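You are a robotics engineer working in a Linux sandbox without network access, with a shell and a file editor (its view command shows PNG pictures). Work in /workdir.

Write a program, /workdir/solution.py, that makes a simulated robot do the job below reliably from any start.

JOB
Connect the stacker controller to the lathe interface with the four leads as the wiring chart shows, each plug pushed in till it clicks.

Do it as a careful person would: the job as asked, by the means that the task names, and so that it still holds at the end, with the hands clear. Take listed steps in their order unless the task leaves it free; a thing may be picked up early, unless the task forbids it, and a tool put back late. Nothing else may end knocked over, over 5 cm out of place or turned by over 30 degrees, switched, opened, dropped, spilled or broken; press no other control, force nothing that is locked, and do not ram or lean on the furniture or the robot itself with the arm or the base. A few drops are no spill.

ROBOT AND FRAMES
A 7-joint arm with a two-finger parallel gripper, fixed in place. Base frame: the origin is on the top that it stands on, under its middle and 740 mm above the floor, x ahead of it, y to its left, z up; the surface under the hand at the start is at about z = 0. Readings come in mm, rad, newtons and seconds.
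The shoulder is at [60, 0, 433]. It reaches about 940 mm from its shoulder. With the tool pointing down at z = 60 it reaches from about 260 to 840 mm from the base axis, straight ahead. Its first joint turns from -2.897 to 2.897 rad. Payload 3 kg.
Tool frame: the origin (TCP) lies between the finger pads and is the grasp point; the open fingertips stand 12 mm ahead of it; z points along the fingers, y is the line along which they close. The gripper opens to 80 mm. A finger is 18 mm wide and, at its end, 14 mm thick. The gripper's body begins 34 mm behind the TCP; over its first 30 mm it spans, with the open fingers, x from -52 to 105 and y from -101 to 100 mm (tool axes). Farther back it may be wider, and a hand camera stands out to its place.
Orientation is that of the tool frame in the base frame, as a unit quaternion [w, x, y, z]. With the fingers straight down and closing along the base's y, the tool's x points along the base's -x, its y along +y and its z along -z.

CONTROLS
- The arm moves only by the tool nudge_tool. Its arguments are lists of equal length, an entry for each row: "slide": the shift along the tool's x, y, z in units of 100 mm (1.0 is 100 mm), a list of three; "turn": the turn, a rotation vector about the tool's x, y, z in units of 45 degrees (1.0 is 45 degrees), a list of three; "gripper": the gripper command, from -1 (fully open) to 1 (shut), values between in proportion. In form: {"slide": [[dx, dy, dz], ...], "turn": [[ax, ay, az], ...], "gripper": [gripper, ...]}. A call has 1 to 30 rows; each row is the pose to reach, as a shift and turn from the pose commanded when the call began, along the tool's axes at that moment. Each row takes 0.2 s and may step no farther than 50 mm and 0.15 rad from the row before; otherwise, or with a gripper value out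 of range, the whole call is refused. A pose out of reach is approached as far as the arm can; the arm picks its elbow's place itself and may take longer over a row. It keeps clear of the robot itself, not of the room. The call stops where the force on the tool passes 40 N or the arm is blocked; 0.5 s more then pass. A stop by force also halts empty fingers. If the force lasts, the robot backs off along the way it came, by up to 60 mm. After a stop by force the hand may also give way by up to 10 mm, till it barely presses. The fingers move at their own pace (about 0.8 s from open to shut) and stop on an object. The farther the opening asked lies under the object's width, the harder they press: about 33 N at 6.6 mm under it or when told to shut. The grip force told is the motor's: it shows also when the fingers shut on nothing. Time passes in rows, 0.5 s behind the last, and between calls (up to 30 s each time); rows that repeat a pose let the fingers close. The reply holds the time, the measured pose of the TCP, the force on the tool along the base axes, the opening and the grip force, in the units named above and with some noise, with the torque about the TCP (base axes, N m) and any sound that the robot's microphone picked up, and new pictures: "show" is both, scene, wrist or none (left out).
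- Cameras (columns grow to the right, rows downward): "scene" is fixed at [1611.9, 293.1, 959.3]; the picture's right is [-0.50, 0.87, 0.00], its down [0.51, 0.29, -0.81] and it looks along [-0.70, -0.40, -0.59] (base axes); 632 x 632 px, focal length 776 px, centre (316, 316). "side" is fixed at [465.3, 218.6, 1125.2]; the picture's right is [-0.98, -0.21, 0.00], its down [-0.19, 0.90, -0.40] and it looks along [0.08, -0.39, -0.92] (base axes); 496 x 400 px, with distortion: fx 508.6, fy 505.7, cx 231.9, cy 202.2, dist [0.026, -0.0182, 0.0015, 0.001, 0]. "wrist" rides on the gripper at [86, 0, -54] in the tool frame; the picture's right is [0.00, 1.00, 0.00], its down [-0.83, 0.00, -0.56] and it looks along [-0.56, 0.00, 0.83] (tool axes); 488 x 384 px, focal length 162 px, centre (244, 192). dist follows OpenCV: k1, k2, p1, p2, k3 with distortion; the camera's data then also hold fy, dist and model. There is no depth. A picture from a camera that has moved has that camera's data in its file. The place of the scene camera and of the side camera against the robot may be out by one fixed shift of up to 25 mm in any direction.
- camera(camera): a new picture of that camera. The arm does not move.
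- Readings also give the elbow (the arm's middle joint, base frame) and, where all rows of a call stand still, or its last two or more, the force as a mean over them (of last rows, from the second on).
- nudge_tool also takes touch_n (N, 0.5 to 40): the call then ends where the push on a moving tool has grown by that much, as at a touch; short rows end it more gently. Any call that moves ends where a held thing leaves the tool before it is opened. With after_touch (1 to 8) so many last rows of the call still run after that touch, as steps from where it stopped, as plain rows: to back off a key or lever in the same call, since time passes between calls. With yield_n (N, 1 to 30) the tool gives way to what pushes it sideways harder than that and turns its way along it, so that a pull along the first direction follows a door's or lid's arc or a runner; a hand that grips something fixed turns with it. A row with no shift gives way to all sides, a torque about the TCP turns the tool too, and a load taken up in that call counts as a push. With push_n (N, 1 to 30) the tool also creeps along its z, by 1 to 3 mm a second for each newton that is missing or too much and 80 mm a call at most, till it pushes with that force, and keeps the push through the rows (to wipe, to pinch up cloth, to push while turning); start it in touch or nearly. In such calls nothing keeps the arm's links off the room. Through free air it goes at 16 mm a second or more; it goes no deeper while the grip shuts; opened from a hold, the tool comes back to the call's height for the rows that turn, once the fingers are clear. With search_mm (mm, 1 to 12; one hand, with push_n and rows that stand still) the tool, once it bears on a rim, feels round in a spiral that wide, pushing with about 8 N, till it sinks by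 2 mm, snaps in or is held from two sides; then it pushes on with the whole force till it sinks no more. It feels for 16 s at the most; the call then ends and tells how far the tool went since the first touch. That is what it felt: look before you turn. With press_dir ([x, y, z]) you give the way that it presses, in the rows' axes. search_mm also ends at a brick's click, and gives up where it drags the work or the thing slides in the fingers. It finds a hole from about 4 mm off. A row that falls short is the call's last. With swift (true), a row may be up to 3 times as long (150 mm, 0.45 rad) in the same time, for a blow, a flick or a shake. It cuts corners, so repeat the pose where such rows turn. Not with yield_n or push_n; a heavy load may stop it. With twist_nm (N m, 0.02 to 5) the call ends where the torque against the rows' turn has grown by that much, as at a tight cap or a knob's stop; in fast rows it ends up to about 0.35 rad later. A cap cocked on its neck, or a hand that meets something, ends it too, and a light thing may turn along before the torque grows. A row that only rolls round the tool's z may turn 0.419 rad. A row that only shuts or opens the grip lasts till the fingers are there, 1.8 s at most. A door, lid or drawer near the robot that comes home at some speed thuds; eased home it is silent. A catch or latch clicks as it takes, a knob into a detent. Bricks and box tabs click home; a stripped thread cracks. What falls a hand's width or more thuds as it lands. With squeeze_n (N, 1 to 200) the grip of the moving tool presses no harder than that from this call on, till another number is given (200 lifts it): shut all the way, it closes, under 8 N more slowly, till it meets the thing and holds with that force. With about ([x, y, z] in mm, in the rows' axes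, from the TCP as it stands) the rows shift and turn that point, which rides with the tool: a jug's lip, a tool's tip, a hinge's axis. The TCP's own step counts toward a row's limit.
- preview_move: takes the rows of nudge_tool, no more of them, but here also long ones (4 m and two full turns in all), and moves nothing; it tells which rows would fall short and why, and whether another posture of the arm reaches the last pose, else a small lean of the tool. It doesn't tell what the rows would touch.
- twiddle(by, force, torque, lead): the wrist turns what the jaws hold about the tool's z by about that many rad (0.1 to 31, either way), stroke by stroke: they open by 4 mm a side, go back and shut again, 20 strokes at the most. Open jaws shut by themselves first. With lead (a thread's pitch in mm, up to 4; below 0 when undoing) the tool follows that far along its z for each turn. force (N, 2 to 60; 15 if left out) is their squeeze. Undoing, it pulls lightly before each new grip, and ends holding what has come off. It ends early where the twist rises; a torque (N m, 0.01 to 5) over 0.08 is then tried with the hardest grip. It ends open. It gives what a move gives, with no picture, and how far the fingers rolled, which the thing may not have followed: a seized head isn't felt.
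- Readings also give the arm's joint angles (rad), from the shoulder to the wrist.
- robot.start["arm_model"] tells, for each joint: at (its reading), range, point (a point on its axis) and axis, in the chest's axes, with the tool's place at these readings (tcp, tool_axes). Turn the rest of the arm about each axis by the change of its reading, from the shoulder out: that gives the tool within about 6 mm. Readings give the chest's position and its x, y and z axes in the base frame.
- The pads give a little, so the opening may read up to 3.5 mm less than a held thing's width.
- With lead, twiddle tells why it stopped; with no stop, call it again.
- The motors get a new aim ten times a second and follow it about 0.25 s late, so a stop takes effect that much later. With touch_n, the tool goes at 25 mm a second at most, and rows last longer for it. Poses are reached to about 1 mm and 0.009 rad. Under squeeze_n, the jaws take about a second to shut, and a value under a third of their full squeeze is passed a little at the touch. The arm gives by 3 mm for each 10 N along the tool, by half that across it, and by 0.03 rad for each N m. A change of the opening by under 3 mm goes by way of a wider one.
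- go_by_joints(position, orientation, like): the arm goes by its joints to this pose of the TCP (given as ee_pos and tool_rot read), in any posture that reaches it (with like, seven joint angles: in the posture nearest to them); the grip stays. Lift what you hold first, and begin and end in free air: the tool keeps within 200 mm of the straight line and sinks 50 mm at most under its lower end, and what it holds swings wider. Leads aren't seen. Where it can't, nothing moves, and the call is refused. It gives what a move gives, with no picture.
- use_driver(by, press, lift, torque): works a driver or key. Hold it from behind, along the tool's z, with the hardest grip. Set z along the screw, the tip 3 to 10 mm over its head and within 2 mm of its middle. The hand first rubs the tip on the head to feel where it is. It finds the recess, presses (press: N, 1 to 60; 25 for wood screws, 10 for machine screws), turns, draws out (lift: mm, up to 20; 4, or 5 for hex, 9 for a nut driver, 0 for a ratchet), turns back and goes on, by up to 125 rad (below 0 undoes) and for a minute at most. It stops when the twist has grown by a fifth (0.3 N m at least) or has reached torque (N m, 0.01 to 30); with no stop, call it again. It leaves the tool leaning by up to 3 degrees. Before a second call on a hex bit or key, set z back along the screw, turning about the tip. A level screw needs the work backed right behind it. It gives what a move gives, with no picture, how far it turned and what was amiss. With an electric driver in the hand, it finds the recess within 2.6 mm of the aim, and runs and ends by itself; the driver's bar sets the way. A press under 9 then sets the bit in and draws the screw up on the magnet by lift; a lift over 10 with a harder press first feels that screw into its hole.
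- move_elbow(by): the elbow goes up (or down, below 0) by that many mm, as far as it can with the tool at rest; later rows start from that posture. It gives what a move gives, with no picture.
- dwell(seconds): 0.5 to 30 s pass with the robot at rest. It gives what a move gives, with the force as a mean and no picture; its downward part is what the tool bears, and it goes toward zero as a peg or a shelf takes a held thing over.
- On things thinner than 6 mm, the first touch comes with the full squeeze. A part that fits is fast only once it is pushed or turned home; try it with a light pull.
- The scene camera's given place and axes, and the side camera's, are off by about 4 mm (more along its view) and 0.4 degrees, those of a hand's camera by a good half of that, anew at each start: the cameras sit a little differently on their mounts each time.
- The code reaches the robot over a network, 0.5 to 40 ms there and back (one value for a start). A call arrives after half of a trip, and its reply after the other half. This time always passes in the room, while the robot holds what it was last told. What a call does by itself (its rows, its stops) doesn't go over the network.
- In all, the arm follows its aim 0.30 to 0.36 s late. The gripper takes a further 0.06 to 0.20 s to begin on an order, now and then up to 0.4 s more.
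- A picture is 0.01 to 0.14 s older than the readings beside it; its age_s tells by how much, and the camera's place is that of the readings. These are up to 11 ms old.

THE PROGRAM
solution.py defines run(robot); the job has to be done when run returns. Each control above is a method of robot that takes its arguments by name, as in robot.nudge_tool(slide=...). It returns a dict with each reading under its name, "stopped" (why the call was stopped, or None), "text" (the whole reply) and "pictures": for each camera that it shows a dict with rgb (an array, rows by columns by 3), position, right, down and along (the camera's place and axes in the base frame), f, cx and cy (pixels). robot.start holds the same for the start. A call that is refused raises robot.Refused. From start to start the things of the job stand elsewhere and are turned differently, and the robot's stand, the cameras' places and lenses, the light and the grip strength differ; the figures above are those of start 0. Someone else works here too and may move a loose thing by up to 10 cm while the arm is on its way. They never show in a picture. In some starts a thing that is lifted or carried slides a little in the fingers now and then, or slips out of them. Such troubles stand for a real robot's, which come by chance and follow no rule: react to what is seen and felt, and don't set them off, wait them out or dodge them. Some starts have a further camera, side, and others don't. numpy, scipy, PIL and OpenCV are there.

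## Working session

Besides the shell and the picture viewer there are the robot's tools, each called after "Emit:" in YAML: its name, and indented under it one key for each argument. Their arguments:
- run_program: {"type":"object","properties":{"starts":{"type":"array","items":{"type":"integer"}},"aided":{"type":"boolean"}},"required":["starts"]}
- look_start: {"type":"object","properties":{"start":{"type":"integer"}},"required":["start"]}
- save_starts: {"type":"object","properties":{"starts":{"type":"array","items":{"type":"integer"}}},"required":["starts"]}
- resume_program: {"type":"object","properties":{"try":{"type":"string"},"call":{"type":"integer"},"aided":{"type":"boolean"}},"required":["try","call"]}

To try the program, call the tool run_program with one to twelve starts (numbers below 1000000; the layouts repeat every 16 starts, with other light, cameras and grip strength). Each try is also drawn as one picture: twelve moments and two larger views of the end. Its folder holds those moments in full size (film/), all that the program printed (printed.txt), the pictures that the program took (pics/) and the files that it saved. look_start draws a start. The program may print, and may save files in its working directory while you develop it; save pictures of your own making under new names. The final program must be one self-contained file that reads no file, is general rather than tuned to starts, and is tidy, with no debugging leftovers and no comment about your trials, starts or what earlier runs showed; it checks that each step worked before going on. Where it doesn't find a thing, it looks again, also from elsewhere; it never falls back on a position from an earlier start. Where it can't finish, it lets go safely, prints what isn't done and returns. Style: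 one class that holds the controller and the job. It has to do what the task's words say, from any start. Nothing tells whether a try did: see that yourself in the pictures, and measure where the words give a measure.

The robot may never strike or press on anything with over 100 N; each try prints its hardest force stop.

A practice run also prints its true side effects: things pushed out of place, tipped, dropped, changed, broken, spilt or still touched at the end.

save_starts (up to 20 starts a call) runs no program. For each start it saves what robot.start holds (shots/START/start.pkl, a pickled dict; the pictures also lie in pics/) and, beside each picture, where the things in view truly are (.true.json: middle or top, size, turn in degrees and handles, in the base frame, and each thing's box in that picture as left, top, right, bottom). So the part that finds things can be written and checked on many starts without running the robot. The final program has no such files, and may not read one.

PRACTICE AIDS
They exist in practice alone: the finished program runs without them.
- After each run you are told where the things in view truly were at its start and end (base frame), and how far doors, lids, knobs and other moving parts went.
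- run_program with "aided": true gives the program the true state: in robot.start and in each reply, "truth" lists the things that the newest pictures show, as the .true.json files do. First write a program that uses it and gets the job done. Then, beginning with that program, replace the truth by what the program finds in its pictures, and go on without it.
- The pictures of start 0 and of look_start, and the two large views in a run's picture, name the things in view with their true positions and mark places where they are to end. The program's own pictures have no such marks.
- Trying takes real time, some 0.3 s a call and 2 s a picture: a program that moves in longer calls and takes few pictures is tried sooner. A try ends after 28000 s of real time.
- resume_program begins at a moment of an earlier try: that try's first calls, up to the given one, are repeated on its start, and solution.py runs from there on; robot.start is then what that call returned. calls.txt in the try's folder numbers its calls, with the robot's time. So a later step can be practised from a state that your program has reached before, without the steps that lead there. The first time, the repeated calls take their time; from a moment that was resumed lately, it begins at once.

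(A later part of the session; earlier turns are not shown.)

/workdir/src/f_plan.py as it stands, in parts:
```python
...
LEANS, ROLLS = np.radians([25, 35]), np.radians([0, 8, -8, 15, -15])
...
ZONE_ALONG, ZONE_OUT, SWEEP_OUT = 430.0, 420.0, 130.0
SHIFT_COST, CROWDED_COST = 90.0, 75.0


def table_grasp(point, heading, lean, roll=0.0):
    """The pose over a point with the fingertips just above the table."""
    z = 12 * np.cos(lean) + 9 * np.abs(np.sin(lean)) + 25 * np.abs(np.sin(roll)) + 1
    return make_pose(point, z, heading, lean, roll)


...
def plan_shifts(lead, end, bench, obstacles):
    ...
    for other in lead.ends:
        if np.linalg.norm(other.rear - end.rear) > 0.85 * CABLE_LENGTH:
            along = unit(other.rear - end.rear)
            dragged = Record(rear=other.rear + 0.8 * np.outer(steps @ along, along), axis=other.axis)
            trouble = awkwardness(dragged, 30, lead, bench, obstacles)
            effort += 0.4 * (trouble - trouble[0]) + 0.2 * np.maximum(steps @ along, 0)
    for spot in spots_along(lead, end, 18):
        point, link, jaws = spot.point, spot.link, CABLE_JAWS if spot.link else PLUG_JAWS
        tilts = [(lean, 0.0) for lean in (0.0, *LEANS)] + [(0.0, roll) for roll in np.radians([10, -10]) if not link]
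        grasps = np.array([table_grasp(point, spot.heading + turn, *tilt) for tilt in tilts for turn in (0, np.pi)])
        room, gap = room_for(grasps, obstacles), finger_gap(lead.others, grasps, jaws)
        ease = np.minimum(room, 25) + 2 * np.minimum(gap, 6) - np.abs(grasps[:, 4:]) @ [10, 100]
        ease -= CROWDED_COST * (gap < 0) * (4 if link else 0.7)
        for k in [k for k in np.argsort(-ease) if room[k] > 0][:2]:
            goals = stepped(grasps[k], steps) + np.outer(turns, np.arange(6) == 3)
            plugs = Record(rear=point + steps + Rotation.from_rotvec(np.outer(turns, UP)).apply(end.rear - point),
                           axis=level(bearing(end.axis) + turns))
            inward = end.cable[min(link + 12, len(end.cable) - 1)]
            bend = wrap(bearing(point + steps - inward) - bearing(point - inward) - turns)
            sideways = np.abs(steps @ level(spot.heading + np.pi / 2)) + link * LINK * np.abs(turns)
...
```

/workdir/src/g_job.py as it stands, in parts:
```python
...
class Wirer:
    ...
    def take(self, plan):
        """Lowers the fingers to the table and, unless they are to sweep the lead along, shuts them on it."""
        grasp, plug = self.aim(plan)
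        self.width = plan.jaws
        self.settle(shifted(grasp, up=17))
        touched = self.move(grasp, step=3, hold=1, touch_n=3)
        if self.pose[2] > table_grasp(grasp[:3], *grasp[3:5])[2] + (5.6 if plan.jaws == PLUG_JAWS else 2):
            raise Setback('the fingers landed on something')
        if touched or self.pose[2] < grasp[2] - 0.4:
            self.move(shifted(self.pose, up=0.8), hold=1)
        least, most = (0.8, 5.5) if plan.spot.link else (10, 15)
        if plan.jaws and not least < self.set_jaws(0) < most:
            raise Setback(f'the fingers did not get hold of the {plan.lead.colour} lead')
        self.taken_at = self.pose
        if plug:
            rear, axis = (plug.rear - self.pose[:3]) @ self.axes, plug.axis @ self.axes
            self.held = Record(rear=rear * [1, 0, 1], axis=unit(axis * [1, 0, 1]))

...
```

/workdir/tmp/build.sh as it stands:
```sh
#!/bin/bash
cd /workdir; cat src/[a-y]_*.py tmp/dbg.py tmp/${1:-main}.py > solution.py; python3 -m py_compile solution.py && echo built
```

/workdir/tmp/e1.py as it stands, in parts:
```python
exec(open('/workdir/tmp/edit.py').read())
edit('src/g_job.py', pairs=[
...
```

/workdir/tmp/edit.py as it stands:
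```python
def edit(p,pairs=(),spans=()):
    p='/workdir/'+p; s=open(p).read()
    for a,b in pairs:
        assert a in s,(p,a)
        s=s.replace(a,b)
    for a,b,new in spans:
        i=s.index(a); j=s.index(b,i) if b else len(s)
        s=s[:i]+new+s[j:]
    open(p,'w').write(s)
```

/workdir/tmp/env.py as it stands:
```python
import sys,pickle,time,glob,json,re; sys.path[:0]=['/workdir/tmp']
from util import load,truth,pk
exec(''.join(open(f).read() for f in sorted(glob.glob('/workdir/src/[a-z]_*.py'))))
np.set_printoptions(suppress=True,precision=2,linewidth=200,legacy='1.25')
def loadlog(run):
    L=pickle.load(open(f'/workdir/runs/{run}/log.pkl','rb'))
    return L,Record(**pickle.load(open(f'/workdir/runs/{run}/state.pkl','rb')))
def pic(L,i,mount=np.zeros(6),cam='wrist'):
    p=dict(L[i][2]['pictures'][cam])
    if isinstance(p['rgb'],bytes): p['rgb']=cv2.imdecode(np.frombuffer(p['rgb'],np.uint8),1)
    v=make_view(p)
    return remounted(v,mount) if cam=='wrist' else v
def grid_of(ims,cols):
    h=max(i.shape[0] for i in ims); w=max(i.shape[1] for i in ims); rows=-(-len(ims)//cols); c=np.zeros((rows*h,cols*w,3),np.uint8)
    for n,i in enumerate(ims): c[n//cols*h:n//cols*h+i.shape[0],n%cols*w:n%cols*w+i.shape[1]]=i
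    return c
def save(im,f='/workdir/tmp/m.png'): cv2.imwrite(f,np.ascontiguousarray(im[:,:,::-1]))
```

```bash
cd /workdir && sed -n 30,50p runs/021_start15/log.txt | cut -c1-200; python3 - <<'EOF'
exec(open('/workdir/tmp/env.py').read())
L,S=loadlog('021_start15'); print(L[28][2]['text']); print(L[28][1]); print(L[27][2]['text'])
EOF
cat runs/023_start17/printed.txt; grep -n "@ PLAN\|^!\|> recover" runs/023_start17/log.txt | cut -c1-160
```

```text
   #21 camera pic 21
= see_leads [{colour=red seated=[] ends=[{rear=[381.3  47.7   7. ] axis=<-135.0,0.0> seen=True}, {rear=[770. 389.   7.] axis=<37.5,0.0> seen=True}]}, {colour=yellow seated=[] ends=[{rear=[275.2 -66.8 
   #22 nudge 1  t 49.4 [260.8, 312.1, 215.3] F [0.5, 0.1, -0.2] w 22.0 j [ 0.9  0.   0.2  2.7 -0.7  0.8 -0.6]  
   #23 go_by 0 {'like': [-0.3, 0.1, 0.0, 2.8, -0.8, 0.6, -0.4]} t 52.3 [344.9, -113.3, 159.7] F [-0.1, -0.1, -0.1] w 22.0 j [-0.2  0.1 -0.1  2.8 -0.7  0.6 -0.4]  
   #24 nudge 8  t 54.6 [262.7, -80.7, 56.1] F [-1.1, -0.3, 0.1] w 22.0 j [-0.2  0.5 -0.2  2.8 -1.4  0.3  0.3]  
@ PLAN 1 yellow lathe cost 137 [261.8 -80.2  15.7 225.   25.    0. ] top 440
> take
   #25 camera pic 25
= fit_plug {rear=[278.1 -67.9   7. ] axis=<-138.0,0.0>} (0.1s)
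   #26 nudge 4  t 56.2 [263.8, -79.8, 32.6] F [1.4, 0.3, 0.3] w 22.0 j [-0.1  0.6 -0.2  2.7 -1.4  0.3  0.4]  
   #27 nudge 2  t 57.3 [263.9, -80.5, 32.6] F [-0.3, -0.6, 0.2] w 22.0 j [-0.1  0.6 -0.2  2.7 -1.4  0.3  0.4]  
   #28 nudge 7 {'touch_n': 3} t 59.3 [264.1, -80.5, 17.1] F [-0.4, -0.5, 0.0] w 22.0 j [-0.1  0.7 -0.2  2.7 -1.5  0.2  0.5]  stopped in row 7: the force on the tool passed its limit at 40 N (the 
   #29 nudge 2  t 60.3 [263.1, -80.7, 18.2] F [0.2, 0.5, 0.1] w 22.0 j [-0.1  0.7 -0.2  2.7 -1.5  0.2  0.5]  
   #30 nudge 3  t 62.0 [263.1, -80.7, 18.2] F [1.0, -0.6, 0.6] w 13.1 j [-0.1  0.7 -0.2  2.7 -1.5  0.2  0.5]  
   #31 nudge 19 {'touch_n': 5.0} t 83.0 [408.6, 87.4, 438.7] F [0.1, -0.7, 0.0] w 13.1 j [ 0.1 -0.3  0.2  2.4 -0.1  1.5 -0.5]  
   #32 nudge 18 {'touch_n': 5.0} t 102.8 [198.4, 293.3, 369.0] F [0.6, -1.1, -0.5] w 13.1 j [ 0.4 -0.4  0.7  2.5  0.2  1.4 -0.2]  
   #33 nudge 18 {'touch_n': 5.0} t 121.1 [403.9, 78.6, 58.1] F [0.0, 0.4, -0.4] w 13.2 j [-0.1  0.6  0.3  2.6 -2.   0.6 -0.2]  
   #34 camera pic 34
= fit_plug {rear=[390.5  92.3  47. ] axis=<-45.2,-0.4>} (0.0s)
  HELD tip [33.79, 0.14, -11.43] rear [-19.21, 0.11, -11.07]
> enter
t: 59.3
ee_pos: [264.1, -80.5, 17.1]
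tool_rot: [-0.201, -0.35, 0.912, -0.078]
ft_force: [-0.4, -0.5, 0.0]
torque: [0.01, -0.03, -0.02]
opening: 22.0
grip_force: 0.1
joint angles: [-0.136, 0.682, -0.201, 2.677, -1.503, 0.248, 0.487]
elbow: [317.2, -53.1, 625.5]
joints allow a turn about the tool's z of: [3.84, -4.014]
chest position: [0.0, 0.0, 433.1]
chest axes: [[1.0, 0.0, 0.0], [0.0, 1.0, 0.0], [0.0, 0.0, 1.0]]
stops so far: 1, the hardest at 40 N
stopped in row 7: the force on the tool passed its limit at 40 N (the readings are from after the stop); the commanded pose is now the measured one
{'slide': [[-0.011913221462012989, -0.00018238728049225217, 0.025561552105509266], [-0.023826442924025894, -0.0003647745609846098, 0.05112310421101857], [-0.035739664386038796, -0.0005471618414769675, 0.07668465631652788], [-0.047652885848051406, -0.0007295491219688389, 0.10224620842203733], [-0.05956610731006439, -0.0009119364024610912, 0.12780776052754658], [-0.07147932877207729, -0.001094323682953449, 0.1533693126330559], [-0.07147932877207729, -0.001094323682953449, 0.1533693126330559]], 'turn': [[-0.00018970549204238695, -7.440569082825482e-05, 4.6962170342884636e-05], [-0.00037940824016186763, -0.000148826043149319, 9.39354477531132e-05], [-0.0005691082430223722, -0.0002232610560869279, 0.00014091983165762784], [-0.0007588054992873674, -0.0002977107287640564, 0.0001879153214808103], [-0.0009485000076207842, -0.00037217506030385293, 0.00023492191664815289], [-0.0011381917666868585, -0.00044665404982950337, 0.00028193961658543146], [-0.0011381917666868585, -0.00044665404982950337, 0.00028193961658543146]], 'gripper': [0.44999999999999996, 0.44999999999999996, 0.44999999999999996, 0.44999999999999996, 0.44999999999999996, 0.44999999999999996, 0.44999999999999996], 'touch_n': 3}
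t: 57.3
ee_pos: [263.9, -80.5, 32.6]
tool_rot: [-0.202, -0.35, 0.911, -0.078]
ft_force: [-0.3, -0.6, 0.2]
torque: [0.01, 0.0, 0.01]
opening: 22.0
grip_force: 0.2
joint angles: [-0.148, 0.614, -0.195, 2.724, -1.445, 0.267, 0.415]
elbow: [304.2, -53.6, 647.0]
joints allow a turn about the tool's z of: [3.665, -4.014]
chest position: [0.0, 0.0, 433.1]
chest axes: [[1.0, 0.0, 0.0], [0.0, 1.0, 0.0], [0.0, 0.0, 1.0]]
Trying again: none of the free plugs can be got hold of.
Trying again: the fingers landed on something.
Trying again: none of the free plugs can be got hold of.
Trying again: the red plug is not where it was seen.
All four leads are connected as the chart shows.
steps 14
real 1189 calls 267
36:@ PLAN 1 yellow lathe cost 167 [309.8  25.9  15.7 277.5  25.    0. ] top 440
74:@ PLAN 3 yellow stacker cost 16 [267.  515.   15.7 352.5  25.    0. ] top 119
109:@ PLAN 5 blue lathe cost 220 [266.1  57.9  15.7 262.5  25.    0. ] top 110
145:@ PLAN 7 blue stacker cost 7 [161.5 552.   15.7 420.   25.    0. ] top 119
180:@ PLAN 9 green stacker cost 345 [204.  605.9  15.7 450.   25.    0. ] top 260
217:@ PLAN 11 green lathe cost 97 [229.8 279.9  15.7 277.5  25.    0. ] top 119
254:> recover
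264:@ PLAN 14 red shift cost 156 [323.3 714.4  15.7 143.5  25.    0. ] top 81
270:! take the fingers landed on something
271:! plan the fingers landed on something
272:> recover
284:> recover
295:@ PLAN 17 red shift cost 227 [304.5 713.3  13.  307.5   0.    0. ] top 78
316:@ PLAN 19 red stacker cost 240 [ 90.9 728.7  15.7 165.   25.    0. ] top 440
356:@ PLAN 21 red lathe cost 99 [221.6 525.8  15.7 292.5  25.    0. ] top 119
360:! take the red plug is not where it was seen
361:! plan the red plug is not where it was seen
362:> recover
374:@ PLAN 23 red shift cost 104 [192.8 575.1  13.  304.5   0.    0. ] top 78
392:@ PLAN 25 red lathe cost 12 [197.  630.9  15.7 360.   25.    0. ] top 119
```

```bash
cd /workdir && sed -i 's/touched = self.move(grasp, step=3, hold=1, touch_n=3)/touched = self.move(grasp, step=1.5, hold=1, touch_n=3)/' src/g_job.py && tmp/build.sh main; cat tmp/maps.py tmp/why.py; python3 tmp/maps.py 023_start17:12:21
```

```text
built
exec(open('/workdir/tmp/env.py').read())
# maps.py run[:a:b] ...   one ortho map per look, with the plan that followed
ims=[]
COL=dict(zip(COLOURS,((255,120,120),(255,255,0),(0,255,0),(120,200,255))))
for arg in sys.argv[1:]:
    run,*r=arg.split(':'); L,S=loadlog(run); EV=pickle.load(open(f'/workdir/runs/{run}/ev.pkl','rb'))
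    w=Wirer.__new__(Wirer); w.__dict__.update(vars(S)); w.ports=[]; obs=w.obstacles()
    b=S.bench; n=np.cross(UP,b.along); step=2.8
    grid=plane_grid(b.middle+230*b.out+5*UP-20*b.along,b.along,-n,980,540,step)
    px=lambda q:(int(((np.r_[q[:2],0]-grid[0,0])@b.along)/step),int(((np.r_[q[:2],0]-grid[0,0])@-n)/step))
    looks=[i for i,e in enumerate(EV) if e.kind=='look']
    for k,i in list(enumerate(looks))[slice(*map(int,r)) if r else slice(None)]:
        e=EV[i]; V=[pic(L,j,S.mount) for j in e.pics[:2]]; d=[np.linalg.norm(grid-v.place,axis=2) for v in V]
        im=np.where((d[0]<d[1])[...,None],sample(V[0],V[0].rgb,grid),sample(V[1],V[1].rgb,grid)).copy()
        m=distance_to(grid,obs)<0; im[m]=im[m]//2
        for c,rear,axis,seen in e.ends: cv2.circle(im,px(rear+62*axis),2,COL[c] if seen else (255,0,255),-1)
        t=''
        if i+1<len(EV) and EV[i+1].kind!='look':
            p=EV[i+1]; pts=[px(q) for q in [p.grasp,*p.stops]]
            cv2.polylines(im,[np.array(pts)],False,(255,255,255),1); cv2.circle(im,pts[0],5,(255,255,255),1)
            if p.pred: cv2.arrowedLine(im,px(p.pred.rear[0]),px(p.pred.rear[0]+53*p.pred.axis[0]),(255,255,255),1,tipLength=.3)
            t=f'{p.colour} {p.kind} c{p.cost:.0f} z{p.stops[:,2].max():.0f}'
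            cv2.putText(im,p.err[:50],(3,26),0,.4,(255,150,255),1)
        cv2.putText(im,f'{run.split("start")[1]}.{k} #{e.pics[0]} {t}',(3,12),0,.42,(255,255,0),1); ims.append(im)
save(grid_of(ims,4))
exec(open('/workdir/tmp/env.py').read())
# why.py run look_index : replays the planning of one step
def state(run,k):
    L,S=loadlog(run); EV=pickle.load(open(f'/workdir/runs/{run}/ev.pkl','rb'))
    w=Wirer.__new__(Wirer); w.__dict__.update(vars(S))
    i=[i for i,e in enumerate(EV) if e.kind=='look'][k]
    for p in w.ports: p.seated=any(e.kind==p.side and e.colour==p.colour and not e.err for e in EV[:i] if e.kind!='look')
    w.note([x[2] for x in L[:EV[i].pics[-1]] if 'ee_pos' in x[2]][-1])
    return w,[pic(L,j,S.mount) for j in EV[i].pics]
if __name__=='__main__':
    w,views=state(sys.argv[1],int(sys.argv[2])); b=w.bench; obs=w.obstacles()
    uv=lambda p:(round((p[:3]-b.middle)@b.along),round((p[:3]-b.middle)@b.out))
    for l in w.leads_in(views):
        print(l.colour,[(uv(e.rear),round(np.degrees(wrap(bearing(e.axis)-bearing(b.along)))),e.seen,len(e.cable),[round(float(f)) for g in [plug_grasp(e,x) for x in LEANS] for f in (clearance(g,obs),reach_margin(g),finger_gap(l.others,g,PLUG_JAWS))]) for e in l.ends])
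        for p in sorted(plan_for(l,[],b,obs),key=lambda p:p.cost)[:int(sys.argv[3]) if len(sys.argv)>3 else 4]:
            above=shifted(p.grasp,up=40); q=best_posture(w.arm,through(above,[above,p.grasp,*p.stops],40),w.things())
            print('   ','C' if p.port else 'S' if p.jaws else 'W',round(p.cost),uv(p.grasp),'lean',round(np.degrees(p.grasp[4])),'->',uv(p.stops[min(2,len(p.stops)-1)]),'roll',round(np.degrees(p.stops[-1,5])),round(p.stops[:,2].max()),None if q is None else q.round(1))
```

View /workdir/tmp/m.png

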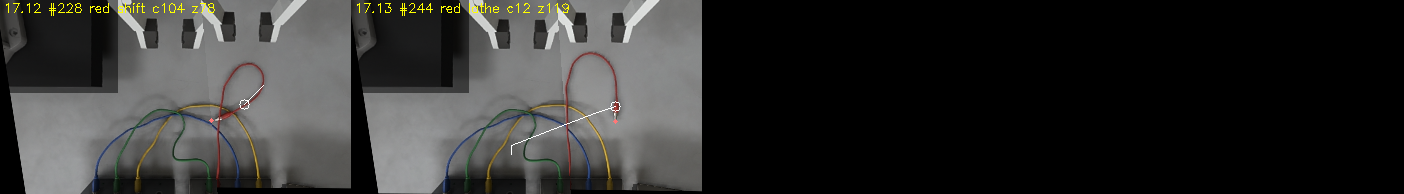

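```bash
cd /workdir && python3 tmp/maps.py 023_start17:4:12; python3 tmp/why.py 023_start17 6 8; python3 tmp/why.py 023_start17 8 8
```

```text
red [((343, 107), 38, True, 27, [47, -49, 58, 42, -49, 58]), ((-129, 50), 158, True, 27, [-42, 211, -2, -45, 243, -2])]
red [((343, 119), 38, True, 27, [58, -52, 58, 48, -52, 58]), ((-128, 56), 165, True, 27, [-42, 205, -2, -47, 239, -2])]
```

View /workdir/tmp/m.png

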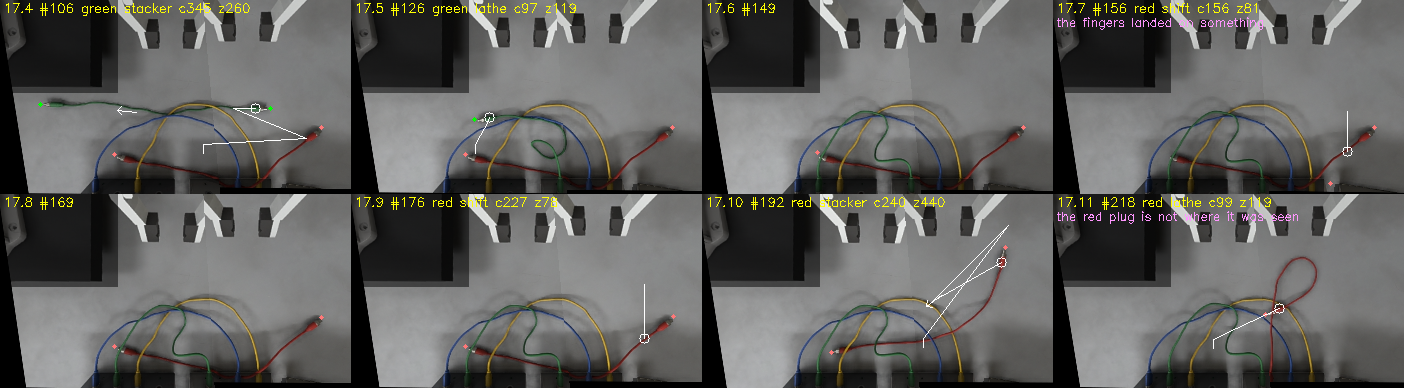

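```bash
cd /workdir && python3 - <<'EOF'
exec(open('/workdir/tmp/edit.py').read())
edit('src/f_plan.py',pairs=[
('''        tilts = [(lean, 0.0) for lean in (0.0, *LEANS)] + [(0.0, roll) for roll in np.radians([10, -10]) if not link]
        grasps = np.array([table_grasp(point, spot.heading + turn, *tilt) for tilt in tilts for turn in (0, np.pi)])
''','''        yaws, leans, rolls = np.radians(2 * (CABLE_TILTS if link else PLUG_TILTS)).T
        grasps = table_grasp(point, spot.heading + yaws + np.repeat([0, np.pi], len(yaws) // 2), leans, rolls)
'''),
("- np.abs(grasps[:, 4:]) @ [10, 100]","- 50 * np.abs(yaws) - 10 * leans - 100 * np.abs(rolls)"),
("SHIFT_COST, CROWDED_COST = 90.0, 75.0\n","""SHIFT_COST, CROWDED_COST = 90.0, 75.0

# Yaw, lean and roll, in degrees, with which the hand may take a lead to shift it.
PLUG_TILTS = [(0, 0, 0), (0, 25, 0), (0, 35, 0), (0, 0, 10), (0, 0, -10)]
CABLE_TILTS = [(0, 0, 0), (0, 25, 0), (0, 35, 0), (20, 0, 0), (-20, 0, 0), (20, 25, 0), (-20, 25, 0)]
"""),
])
EOF
time python3 tmp/why.py 023_start17 6 8; python3 tmp/why.py 023_start17 8 8;  python3 tmp/why.py 023_start17 7 8
```

```text
red [((343, 107), 38, True, 27, [47, -49, 58, 42, -49, 58]), ((-129, 50), 158, True, 27, [-42, 211, -2, -45, 243, -2])]
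    S 146 (295, 70) lean 0 -> (295, 180) roll 0 78 [1.2 1.2 0.  1.1 0.  0.8 1.8]
    S 147 (311, 83) lean 0 -> (274, 98) roll 0 78 [1.2 1.3 0.  1.  0.  0.8 1.8]
    S 152 (311, 83) lean 0 -> (283, 111) roll 0 78 [ 1.   1.3  0.3  1.  -0.4  0.9 -1.2]
    S 163 (279, 59) lean 0 -> (279, 169) roll 0 78 [1.2 1.2 0.  1.2 0.  0.8 1.7]
red [((343, 119), 38, True, 27, [58, -52, 58, 48, -52, 58]), ((-128, 56), 165, True, 27, [-42, 205, -2, -47, 239, -2])]
    S 134 (295, 82) lean 0 -> (295, 192) roll 0 78 [1.2 1.2 0.  1.2 0.  0.8 1.8]
    S 140 (311, 95) lean 0 -> (311, 245) roll 0 78 [1.2 1.2 0.  1.1 0.  0.8 1.8]
    S 140 (311, 95) lean 0 -> (311, 245) roll 0 78 [ 1.   1.3  0.3  1.1 -0.4  0.9 -1.2]
    S 146 (279, 70) lean 0 -> (279, 180) roll 0 78 [1.2 1.2 0.  1.2 0.  0.7 1.7]
    S 155 (295, 82) lean 25 -> (295, 232) roll 0 81 [0.9 1.2 0.3 1.2 0.2 0.7 1.4]
    S 159 (279, 70) lean 25 -> (279, 180) roll 0 81 [ 1.1  1.3  0.3  1.  -0.8  1.1 -0.9]
red [((343, 107), 38, True, 27, [47, -49, 58, 42, -49, 58]), ((290, 45), -112, True, 27, [-4, 3, 50, 4, -4, 50])]
    S 141 (311, 83) lean 0 -> (274, 98) roll 0 78 [1.2 1.3 0.  1.  0.  0.8 1.9]
    S 143 (294, 73) lean 0 -> (265, 101) roll 0 78 [1.2 1.2 0.  1.1 0.  0.8 1.9]
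    S 149 (311, 83) lean 25 -> (283, 111) roll 0 81 [1.  1.2 0.3 1.2 0.2 0.7 1.5]
    S 156 (314, 78) lean 25 -> (314, 188) roll 0 81 [1.  1.3 0.3 1.1 0.2 0.7 1.5]
    S 166 (277, 62) lean 0 -> (248, 131) roll 0 78 [1.2 1.2 0.  1.2 0.  0.8 1.7]
    S 167 (360, 115) lean 25 -> (331, 185) roll 0 81 [ 0.8  1.4  0.6  1.2 -0.7  0.4 -3.3]
    S 181 (378, 125) lean 25 -> (349, 194) roll 0 81 [ 0.9  1.4  0.6  1.1 -0.7  0.4 -3.4]
real	0m2.474s
user	0m2.568s
sys	0m0.116s
```

```bash
cd /workdir && sed -n 260,276p runs/023_start17/log.txt | cut -c1-220; grep -c "landed on" runs/02[13]*/printed.txt | grep -v ":0"; cat runs/02[13]*/printed.txt | grep Trying | sed 's/red\|green\|blue\|yellow/X/' | sort | uniq -c; tmp/build.sh main
```

```text
   #158 camera pic 158
= see_leads [{colour=red seated=[] ends=[{rear=[294.1 743.1   7. ] axis=<127.5,0.0> seen=True}, {rear=[355.5 690.6   7. ] axis=<-22.5,0.0> seen=True}]}] (1.1s)
   #159 nudge 20  t 420.8 [218.3, 654.2, 150.3] F [0.8, -0.2, 0.4] w 22.6 j [ 1.3  1.1 -0.   1.1  0.1  1.5  0.2]  
   #160 nudge 19  t 425.2 [321.8, 715.5, 53.8] F [-0.5, -0.2, 0.1] w 22.6 j [ 1.2  1.3 -0.1  1.1  0.7  0.8  1.3]  
@ PLAN 14 red shift cost 156 [323.3 714.4  15.7 143.5  25.    0. ] top 81
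> take
   #161 camera pic 161
   #162 nudge 4  t 426.7 [312.6, 698.1, 33.3] F [-0.2, 0.4, -0.3] w 14.4 j [ 1.2  1.2 -0.   1.2  0.7  0.8  1.3]  
   #163 nudge 2  t 427.7 [311.0, 698.3, 32.2] F [-0.2, 0.7, -0.1] w 14.4 j [ 1.2  1.2 -0.   1.2  0.7  0.7  1.3]  
   #164 nudge 7 {'touch_n': 3} t 429.9 [311.7, 698.6, 19.4] F [0.1, -0.9, 0.7] w 14.4 j [ 1.2  1.3 -0.   1.1  0.7  0.8  1.3]  stopped in row 7: the force on the tool changed by as much as was aske
! take the fingers landed on something
! plan the fingers landed on something
> recover
   #165 nudge 3  t 431.3 [311.7, 698.7, 19.5] F [-0.8, 0.3, 0.7] w 23.2 j [ 1.2  1.3 -0.   1.1  0.7  0.8  1.3]  
   #166 nudge 6  t 433.2 [328.6, 686.9, 65.1] F [-0.4, 0.0, 0.0] w 23.2 j [ 1.2  1.1 -0.   1.3  0.7  0.8  1.3]  
> see_leads
   #167 nudge 20  t 437.8 [203.6, 632.0, 156.3] F [0.1, 0.3, -0.5] w 22.3 j [ 1.3  1.   0.   1.3 -0.   1.4  0. ]  
runs/021_start1/printed.txt:1
runs/021_start7/printed.txt:1
runs/021_start8/printed.txt:5
runs/021_start9/printed.txt:14
runs/023_start17/printed.txt:1
runs/023_start18/printed.txt:2
runs/023_start21/printed.txt:1
runs/023_start24/printed.txt:2
runs/023_start25/printed.txt:1
runs/023_start26/printed.txt:1
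      7 Trying again: no clear way to where the hand has to go.
      2 Trying again: none of the free plugs can be got hold of.
      1 Trying again: the X lead is not where it was seen.
      2 Trying again: the X plug did not enter its socket.
      2 Trying again: the X plug has slid too far in the fingers.
      1 Trying again: the X plug is not where it was seen.
      3 Trying again: the fingers did not get hold of the X lead.
     29 Trying again: the fingers landed on something.
      1 Trying again: the lead slipped out of the fingers.
      1 Trying again: there is no room for the fingers at the X lead.
built
```

Emit:
run_program:
  starts: [28,29,30,31,32,33,34,35,36,37,38,39]

```text
start 28: the program ran to its end; ended at 667 s after 218 calls; force stops 0; side effects: none; picture: runs/025_start28/film.png
truly, at the start (base frame, mm): yellow lead middle [509.0, -228.0, 4.0]; yellow plug middle [792.0, -219.0, 7.0], turned -85.0 degrees; yellow plug middle [226.0, -228.0, 7.0], turned -91.0 degrees; blue lead middle [399.0, -163.0, 6.0]; blue plug middle [680.0, -116.0, 7.0], turned -85.0 degrees; blue plug middle [117.0, -195.0, 7.0], turned 89.0 degrees; red lead middle [583.0, -224.0, 3.0]; red plug middle [856.0, -157.0, 7.0], turned -78.0 degrees; red plug middle [309.0, -279.0, 7.0], turned -87.0 degrees; green lead middle [419.0, -179.0, 3.0]; green plug middle [700.0, -167.0, 7.0], turned -78.0 degrees; green plug middle [139.0, -158.0, 7.0], turned -90.0 degrees
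truly, at the end (base frame, mm): yellow lead middle [498.0, -207.0, 21.0]; yellow plug middle [660.0, -335.0, 50.0], turned -42.0 degrees; yellow plug middle [340.0, -335.0, 50.0], turned 165.0 degrees; blue lead middle [424.0, -218.0, 34.0]; blue plug middle [610.0, -335.0, 50.0], turned -79.0 degrees; blue plug middle [240.0, -335.0, 50.0], turned -44.0 degrees; red lead middle [460.0, -191.0, 23.0]; red plug middle [560.0, -335.0, 50.0], turned -30.0 degrees; red plug middle [390.0, -334.0, 49.0], turned 177.0 degrees; green lead middle [400.0, -195.0, 24.0]; green plug middle [510.0, -335.0, 50.0], turned -46.0 degrees; green plug middle [290.0, -335.0, 50.0], turned -142.0 degrees
Trying again: the fingers landed on something.
All four leads are connected as the chart shows.
steps 10
real 779 calls 218

start 29: the program ran to its end; ended at 560 s after 189 calls; force stops 0; side effects: none; picture: runs/025_start29/film.png
truly, at the start (base frame, mm): yellow lead middle [367.0, -250.0, 3.0]; yellow plug middle [648.0, -206.0, 7.0], turned -80.0 degrees; yellow plug middle [86.0, -293.0, 7.0], turned -80.0 degrees; blue lead middle [553.0, -188.0, 3.0]; blue plug middle [832.0, -149.0, 7.0], turned -84.0 degrees; blue plug middle [274.0, -236.0, 7.0], turned -84.0 degrees; red lead middle [534.0, -283.0, 3.0]; red plug middle [815.0, -243.0, 7.0], turned -81.0 degrees; red plug middle [252.0, -322.0, 7.0], turned -81.0 degrees; green lead middle [520.0, -184.0, 4.0]; green plug middle [804.0, -199.0, 7.0], turned -91.0 degrees; green plug middle [238.0, -173.0, 7.0], turned -89.0 degrees
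truly, at the end (base frame, mm): yellow lead middle [480.0, -213.0, 23.0]; yellow plug middle [660.0, -334.0, 50.0], turned -178.0 degrees; yellow plug middle [340.0, -334.0, 50.0], turned 155.0 degrees; blue lead middle [434.0, -219.0, 26.0]; blue plug middle [610.0, -334.0, 50.0], turned -25.0 degrees; blue plug middle [240.0, -335.0, 50.0], turned 152.0 degrees; red lead middle [462.0, -190.0, 22.0]; red plug middle [560.0, -334.0, 50.0], turned -8.0 degrees; red plug middle [390.0, -334.0, 50.0], turned -136.0 degrees; green lead middle [420.0, -203.0, 21.0]; green plug middle [510.0, -335.0, 50.0], turned -179.0 degrees; green plug middle [290.0, -334.0, 50.0], turned 144.0 degrees
All four leads are connected as the chart shows.
steps 8
real 669 calls 189

start 30: the program ran to its end; ended at 676 s after 232 calls; force stops 0; side effects: none; picture: runs/025_start30/film.png
truly, at the start (base frame, mm): yellow lead middle [543.0, 201.0, 4.0]; yellow plug middle [696.0, 441.0, 7.0], turned -35.0 degrees; yellow plug middle [397.0, -42.0, 7.0], turned -35.0 degrees; blue lead middle [400.0, 271.0, 3.0]; blue plug middle [599.0, 475.0, 7.0], turned -43.0 degrees; blue plug middle [201.0, 68.0, 7.0], turned -43.0 degrees; red lead middle [523.0, 197.0, 3.0]; red plug middle [728.0, 390.0, 7.0], turned -44.0 degrees; red plug middle [343.0, -21.0, 7.0], turned -34.0 degrees; green lead middle [419.0, 127.0, 3.0]; green plug middle [606.0, 342.0, 7.0], turned -39.0 degrees; green plug middle [234.0, -88.0, 7.0], turned -40.0 degrees
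truly, at the end (base frame, mm): yellow lead middle [495.0, 205.0, 23.0]; yellow plug middle [703.0, 230.0, 50.0], turned 4.0 degrees; yellow plug middle [476.0, 4.0, 49.0], turned -137.0 degrees; blue lead middle [468.0, 148.0, 27.0]; blue plug middle [668.0, 195.0, 50.0], turned -72.0 degrees; blue plug middle [406.0, -67.0, 50.0], turned -135.0 degrees; red lead middle [490.0, 217.0, 20.0]; red plug middle [632.0, 160.0, 50.0], turned -19.0 degrees; red plug middle [512.0, 39.0, 50.0], turned -174.0 degrees; green lead middle [433.0, 152.0, 26.0]; green plug middle [597.0, 124.0, 50.0], turned -110.0 degrees; green plug middle [442.0, -31.0, 50.0], turned -135.0 degrees
All four leads are connected as the chart shows.
steps 9
real 741 calls 232

start 31: the program ran to its end; ended at 795 s after 273 calls; force stops 0; side effects: none; picture: runs/025_start31/film.png
truly, at the start (base frame, mm): yellow lead middle [471.0, 103.0, 3.0]; yellow plug middle [682.0, 293.0, 7.0], turned -48.0 degrees; yellow plug middle [257.0, -86.0, 7.0], turned -47.0 degrees; blue lead middle [505.0, 281.0, 6.0]; blue plug middle [729.0, 452.0, 7.0], turned 121.0 degrees; blue plug middle [261.0, 145.0, 7.0], turned -78.0 degrees; red lead middle [575.0, 216.0, 3.0]; red plug middle [788.0, 405.0, 7.0], turned -48.0 degrees; red plug middle [362.0, 27.0, 7.0], turned -45.0 degrees; green lead middle [397.0, 238.0, 3.0]; green plug middle [599.0, 437.0, 7.0], turned -49.0 degrees; green plug middle [186.0, 50.0, 7.0], turned -58.0 degrees
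truly, at the end (base frame, mm): yellow lead middle [462.0, 241.0, 22.0]; yellow plug middle [668.0, 266.0, 50.0], turned -154.0 degrees; yellow plug middle [442.0, 39.0, 50.0], turned 78.0 degrees; blue lead middle [420.0, 180.0, 31.0]; blue plug middle [632.0, 230.0, 50.0], turned 45.0 degrees; blue plug middle [371.0, -31.0, 50.0], turned 45.0 degrees; red lead middle [428.0, 229.0, 21.0]; red plug middle [597.0, 195.0, 50.0], turned -135.0 degrees; red plug middle [477.0, 75.0, 50.0], turned -135.0 degrees; green lead middle [389.0, 185.0, 27.0]; green plug middle [562.0, 159.0, 50.0], turned 35.0 degrees; green plug middle [406.0, 4.0, 50.0], turned 5.0 degrees
Trying again: the fingers landed on something.
Trying again: the fingers landed on something.
Trying again: the fingers landed on something.
All four leads are connected as the chart shows.
steps 14
real 820 calls 273

start 32: the program ran to its end; ended at 601 s after 222 calls; force stops 0; side effects: none; picture: runs/025_start32/film.png
truly, at the start (base frame, mm): yellow lead middle [552.0, -181.0, 3.0]; yellow plug middle [830.0, -125.0, 7.0], turned -86.0 degrees; yellow plug middle [271.0, -225.0, 7.0], turned -80.0 degrees; blue lead middle [540.0, -150.0, 5.0]; blue plug middle [818.0, -208.0, 7.0], turned -95.0 degrees; blue plug middle [260.0, -97.0, 7.0], turned -96.0 degrees; red lead middle [399.0, -288.0, 3.0]; red plug middle [682.0, -309.0, 7.0], turned -93.0 degrees; red plug middle [115.0, -266.0, 7.0], turned -93.0 degrees; green lead middle [432.0, -138.0, 3.0]; green plug middle [712.0, -127.0, 7.0], turned -95.0 degrees; green plug middle [151.0, -136.0, 7.0], turned -101.0 degrees
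truly, at the end (base frame, mm): yellow lead middle [483.0, -212.0, 22.0]; yellow plug middle [660.0, -335.0, 50.0], turned -163.0 degrees; yellow plug middle [340.0, -335.0, 50.0], turned 37.0 degrees; blue lead middle [437.0, -221.0, 25.0]; blue plug middle [610.0, -335.0, 50.0], turned -79.0 degrees; blue plug middle [240.0, -334.0, 50.0], turned -180.0 degrees; red lead middle [479.0, -189.0, 23.0]; red plug middle [560.0, -334.0, 50.0], turned 75.0 degrees; red plug middle [390.0, -335.0, 50.0], turned 120.0 degrees; green lead middle [403.0, -194.0, 24.0]; green plug middle [510.0, -334.0, 49.0], turned -78.0 degrees; green plug middle [290.0, -335.0, 50.0], turned -31.0 degrees; wiring chart middle [921.0, -515.0, 133.0], turned 174.0 degrees
Trying again: the lead slipped out of the fingers.
All four leads are connected as the chart shows.
steps 10
real 632 calls 222

start 33: the program ran to its end; ended at 598 s after 199 calls; force stops 0; side effects: none; picture: runs/025_start33/film.png
truly, at the start (base frame, mm): yellow lead middle [337.0, 304.0, 3.0]; yellow plug middle [364.0, 586.0, 7.0], turned -4.0 degrees; yellow plug middle [311.0, 23.0, 7.0], turned 0.0 degrees; blue lead middle [197.0, 308.0, 4.0]; blue plug middle [164.0, 556.0, 7.0], turned 153.0 degrees; blue plug middle [266.0, 53.0, 7.0], turned -10.0 degrees; red lead middle [300.0, 409.0, 4.0]; red plug middle [268.0, 690.0, 7.0], turned 8.0 degrees; red plug middle [339.0, 128.0, 7.0], turned -2.0 degrees; green lead middle [202.0, 327.0, 3.0]; green plug middle [202.0, 611.0, 7.0], turned 0.0 degrees; green plug middle [192.0, 44.0, 7.0], turned -1.0 degrees
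truly, at the end (base frame, mm): yellow lead middle [256.0, 450.0, 22.0]; yellow plug middle [385.0, 610.0, 50.0], turned -90.0 degrees; yellow plug middle [384.0, 290.0, 50.0], turned -106.0 degrees; blue lead middle [270.0, 375.0, 27.0]; blue plug middle [385.0, 560.0, 50.0], turned 89.0 degrees; blue plug middle [384.0, 190.0, 50.0], turned 90.0 degrees; red lead middle [266.0, 439.0, 25.0]; red plug middle [385.0, 510.0, 50.0], turned 90.0 degrees; red plug middle [384.0, 340.0, 51.0], turned 88.0 degrees; green lead middle [247.0, 375.0, 24.0]; green plug middle [385.0, 460.0, 50.0], turned 28.0 degrees; green plug middle [385.0, 240.0, 50.0], turned 121.0 degrees; wiring chart middle [541.0, 886.0, 133.0], turned -99.0 degrees
All four leads are connected as the chart shows.
steps 9
real 651 calls 199

start 34: the program ran to its end; ended at 617 s after 227 calls; force stops 0; side effects: none; picture: runs/025_start34/film.png
truly, at the start (base frame, mm): yellow lead middle [401.0, -244.0, 3.0]; yellow plug middle [686.0, -232.0, 7.0], turned -86.0 degrees; yellow plug middle [117.0, -255.0, 7.0], turned -86.0 degrees; blue lead middle [361.0, -167.0, 3.0]; blue plug middle [644.0, -153.0, 7.0], turned -78.0 degrees; blue plug middle [78.0, -165.0, 7.0], turned -89.0 degrees; red lead middle [342.0, -344.0, 3.0]; red plug middle [626.0, -356.0, 7.0], turned -92.0 degrees; red plug middle [57.0, -331.0, 7.0], turned -91.0 degrees; green lead middle [385.0, -205.0, 7.0]; green plug middle [650.0, -114.0, 7.0], turned 116.0 degrees; green plug middle [108.0, -212.0, 7.0], turned -104.0 degrees
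truly, at the end (base frame, mm): yellow lead middle [397.0, -257.0, 21.0]; yellow plug middle [560.0, -384.0, 50.0], turned -19.0 degrees; yellow plug middle [240.0, -384.0, 50.0], turned 160.0 degrees; blue lead middle [298.0, -309.0, 40.0]; blue plug middle [510.0, -384.0, 50.0], turned -108.0 degrees; blue plug middle [140.0, -384.0, 50.0], turned 172.0 degrees; red lead middle [381.0, -240.0, 22.0]; red plug middle [460.0, -384.0, 50.0], turned -173.0 degrees; red plug middle [290.0, -384.0, 50.0], turned 138.0 degrees; green lead middle [342.0, -261.0, 34.0]; green plug middle [410.0, -384.0, 50.0], turned -1.0 degrees; green plug middle [190.0, -384.0, 50.0], turned -1.0 degrees
All four leads are connected as the chart shows.
steps 10
real 640 calls 227

start 35: the program ran to its end; ended at 574 s after 207 calls; force stops 0; side effects: none; picture: runs/025_start35/film.png
truly, at the start (base frame, mm): yellow lead middle [455.0, -315.0, 3.0]; yellow plug middle [739.0, -304.0, 7.0], turned -87.0 degrees; yellow plug middle [171.0, -326.0, 7.0], turned -86.0 degrees; blue lead middle [515.0, -64.0, 3.0]; blue plug middle [799.0, -54.0, 7.0], turned -87.0 degrees; blue plug middle [230.0, -74.0, 7.0], turned -87.0 degrees; red lead middle [322.0, -304.0, 3.0]; red plug middle [606.0, -292.0, 7.0], turned -87.0 degrees; red plug middle [37.0, -316.0, 7.0], turned -86.0 degrees; green lead middle [449.0, -153.0, 3.0]; green plug middle [732.0, -122.0, 7.0], turned -82.0 degrees; green plug middle [166.0, -185.0, 7.0], turned -83.0 degrees
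truly, at the end (base frame, mm): yellow lead middle [449.0, -207.0, 22.0]; yellow plug middle [610.0, -335.0, 50.0], turned -97.0 degrees; yellow plug middle [290.0, -335.0, 50.0], turned 3.0 degrees; blue lead middle [378.0, -218.0, 29.0]; blue plug middle [560.0, -335.0, 50.0], turned -8.0 degrees; blue plug middle [190.0, -335.0, 50.0], turned 5.0 degrees; red lead middle [424.0, -190.0, 20.0]; red plug middle [510.0, -335.0, 50.0], turned -180.0 degrees; red plug middle [340.0, -335.0, 50.0], turned 159.0 degrees; green lead middle [361.0, -194.0, 25.0]; green plug middle [460.0, -334.0, 49.0], turned -89.0 degrees; green plug middle [240.0, -335.0, 50.0], turned 180.0 degrees
Trying again: the lead slipped out of the fingers.
All four leads are connected as the chart shows.
steps 10
real 577 calls 207

start 36: the program ran to its end; ended at 649 s after 232 calls; force stops 0; side effects: none; picture: runs/025_start36/film.png
truly, at the start (base frame, mm): yellow lead middle [434.0, -309.0, 4.0]; yellow plug middle [712.0, -327.0, 7.0], turned -83.0 degrees; yellow plug middle [155.0, -275.0, 7.0], turned -88.0 degrees; blue lead middle [405.0, -129.0, 3.0]; blue plug middle [689.0, -108.0, 7.0], turned -85.0 degrees; blue plug middle [121.0, -150.0, 7.0], turned -85.0 degrees; red lead middle [408.0, -286.0, 3.0]; red plug middle [683.0, -247.0, 7.0], turned -92.0 degrees; red plug middle [135.0, -332.0, 7.0], turned -94.0 degrees; green lead middle [283.0, -181.0, 3.0]; green plug middle [562.0, -127.0, 7.0], turned -66.0 degrees; green plug middle [4.0, -236.0, 7.0], turned -78.0 degrees
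truly, at the end (base frame, mm): yellow lead middle [398.0, -257.0, 22.0]; yellow plug middle [560.0, -385.0, 50.0], turned -67.0 degrees; yellow plug middle [240.0, -385.0, 50.0], turned 41.0 degrees; blue lead middle [309.0, -274.0, 31.0]; blue plug middle [509.0, -384.0, 50.0], turned -59.0 degrees; blue plug middle [140.0, -385.0, 50.0], turned 180.0 degrees; red lead middle [373.0, -240.0, 19.0]; red plug middle [460.0, -385.0, 50.0], turned -22.0 degrees; red plug middle [290.0, -384.0, 49.0], turned 178.0 degrees; green lead middle [357.0, -287.0, 39.0]; green plug middle [410.0, -385.0, 50.0], turned 1.0 degrees; green plug middle [190.0, -384.0, 50.0], turned -1.0 degrees
All four leads are connected as the chart shows.
steps 11
real 701 calls 232

start 37: the program ran to its end; ended at 611 s after 227 calls; force stops 0; side effects: io green lead is still touched; picture: runs/025_start37/film.png
truly, at the start (base frame, mm): yellow lead middle [350.0, -206.0, 3.0]; yellow plug middle [634.0, -190.0, 7.0], turned -86.0 degrees; yellow plug middle [66.0, -221.0, 7.0], turned -85.0 degrees; blue lead middle [572.0, -9.0, 3.0]; blue plug middle [855.0, 20.0, 7.0], turned -83.0 degrees; blue plug middle [289.0, -39.0, 7.0], turned -83.0 degrees; red lead middle [552.0, -238.0, 3.0]; red plug middle [836.0, -234.0, 7.0], turned -88.0 degrees; red plug middle [267.0, -242.0, 7.0], turned -88.0 degrees; green lead middle [554.0, -109.0, 3.0]; green plug middle [837.0, -82.0, 7.0], turned -83.0 degrees; green plug middle [270.0, -137.0, 7.0], turned -83.0 degrees
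truly, at the end (base frame, mm): yellow lead middle [512.0, -161.0, 34.0]; yellow plug middle [660.0, -285.0, 50.0], turned -163.0 degrees; yellow plug middle [340.0, -285.0, 50.0], turned 68.0 degrees; blue lead middle [440.0, -210.0, 78.0]; blue plug middle [610.0, -285.0, 50.0], turned 32.0 degrees; blue plug middle [240.0, -285.0, 50.0], turned 167.0 degrees; red lead middle [478.0, -139.0, 23.0]; red plug middle [560.0, -285.0, 50.0], turned -137.0 degrees; red plug middle [390.0, -285.0, 50.0], turned 164.0 degrees; green lead middle [474.0, -220.0, 122.0]; green plug middle [514.0, -283.0, 55.0], turned 101.0 degrees; green plug middle [290.0, -285.0, 50.0], turned -47.0 degrees
Trying again: the fingers landed on something.
All four leads are connected as the chart shows.
steps 11
real 686 calls 227

start 38: the program ran to its end; ended at 362 s after 136 calls; force stops 0; side effects: none; picture: runs/025_start38/film.png
truly, at the start (base frame, mm): yellow lead middle [569.0, -138.0, 3.0]; yellow plug middle [842.0, -194.0, 7.0], turned -95.0 degrees; yellow plug middle [294.0, -98.0, 7.0], turned -84.0 degrees; blue lead middle [458.0, 39.0, 3.0]; blue plug middle [743.0, 41.0, 7.0], turned -89.0 degrees; blue plug middle [174.0, 37.0, 7.0], turned -89.0 degrees; red lead middle [415.0, -152.0, 4.0]; red plug middle [698.0, -123.0, 7.0], turned -93.0 degrees; red plug middle [131.0, -171.0, 7.0], turned -82.0 degrees; green lead middle [472.0, -49.0, 3.0]; green plug middle [756.0, -56.0, 7.0], turned -90.0 degrees; green plug middle [187.0, -44.0, 7.0], turned -90.0 degrees
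truly, at the end (base frame, mm): yellow lead middle [498.0, -107.0, 21.0]; yellow plug middle [660.0, -235.0, 50.0], turned -83.0 degrees; yellow plug middle [340.0, -235.0, 50.0], turned 26.0 degrees; blue lead middle [429.0, -116.0, 30.0]; blue plug middle [610.0, -235.0, 50.0], turned -18.0 degrees; blue plug middle [240.0, -235.0, 50.0], turned 4.0 degrees; red lead middle [440.0, -103.0, 28.0]; red plug middle [560.0, -235.0, 50.0], turned -2.0 degrees; red plug middle [390.0, -234.0, 49.0], turned 178.0 degrees; green lead middle [472.0, -42.0, 3.0]; green plug middle [756.0, -56.0, 7.0], turned -89.0 degrees; green plug middle [187.0, -44.0, 7.0], turned -91.0 degrees
Trying again: no clear way to where the hand has to go.
Trying again: no clear way to where the hand has to go.
Trying again: no clear way to where the hand has to go.
Trying again: no clear way to where the hand has to go.
Trying again: no clear way to where the hand has to go.
Trying again: no clear way to where the hand has to go.
Trying again: no clear way to where the hand has to go.
Trying again: no clear way to where the hand has to go.
Trying again: no clear way to where the hand has to go.
Trying again: no clear way to where the hand has to go.
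Trying again: no clear way to where the hand has to go.
Trying again: no clear way to where the hand has to go.
Trying again: no clear way to where the hand has to go.
Trying again: no clear way to where the hand has to go.
Trying again: no clear way to where the hand has to go.
Trying again: no clear way to where the hand has to go.
Trying again: no clear way to where the hand has to go.
Trying again: no clear way to where the hand has to go.
Trying again: no clear way to where the hand has to go.
Trying again: no clear way to where the hand has to go.
Trying again: no clear way to where the hand has to go.
Trying again: no clear way to where the hand has to go.
Trying again: no clear way to where the hand has to go.
Trying again: no clear way to where the hand has to go.
Trying again: no clear way to where the hand has to go.
Trying again: no clear way to where the hand has to go.
Not done: the green lead at the stacker, the green lead at the lathe.
steps 6
real 572 calls 136

start 39: the program ran to its end; ended at 773 s after 265 calls; force stops 0; side effects: none; picture: runs/025_start39/film.png
truly, at the start (base frame, mm): yellow lead middle [444.0, -225.0, 3.0]; yellow plug middle [729.0, -221.0, 7.0], turned -88.0 degrees; yellow plug middle [160.0, -228.0, 7.0], turned -88.0 degrees; blue lead middle [525.0, 11.0, 3.0]; blue plug middle [805.0, -37.0, 7.0], turned -99.0 degrees; blue plug middle [244.0, 59.0, 7.0], turned -99.0 degrees; red lead middle [508.0, -106.0, 3.0]; red plug middle [792.0, -120.0, 7.0], turned -92.0 degrees; red plug middle [224.0, -91.0, 7.0], turned -92.0 degrees; green lead middle [336.0, -144.0, 3.0]; green plug middle [621.0, -133.0, 7.0], turned -86.0 degrees; green plug middle [52.0, -156.0, 7.0], turned -87.0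 degrees
truly, at the end (base frame, mm): yellow lead middle [453.0, -107.0, 22.0]; yellow plug middle [610.0, -235.0, 50.0], turned -165.0 degrees; yellow plug middle [290.0, -235.0, 50.0], turned 179.0 degrees; blue lead middle [378.0, -119.0, 26.0]; blue plug middle [560.0, -235.0, 50.0], turned 175.0 degrees; blue plug middle [190.0, -235.0, 50.0], turned 1.0 degrees; red lead middle [437.0, -89.0, 26.0]; red plug middle [510.0, -235.0, 50.0], turned -98.0 degrees; red plug middle [340.0, -235.0, 50.0], turned -179.0 degrees; green lead middle [337.0, -94.0, 25.0]; green plug middle [460.0, -235.0, 50.0], turned 180.0 degrees; green plug middle [240.0, -234.0, 49.0], turned -152.0 degrees
All four leads are connected as the chart shows.
steps 10
real 797 calls 265
```

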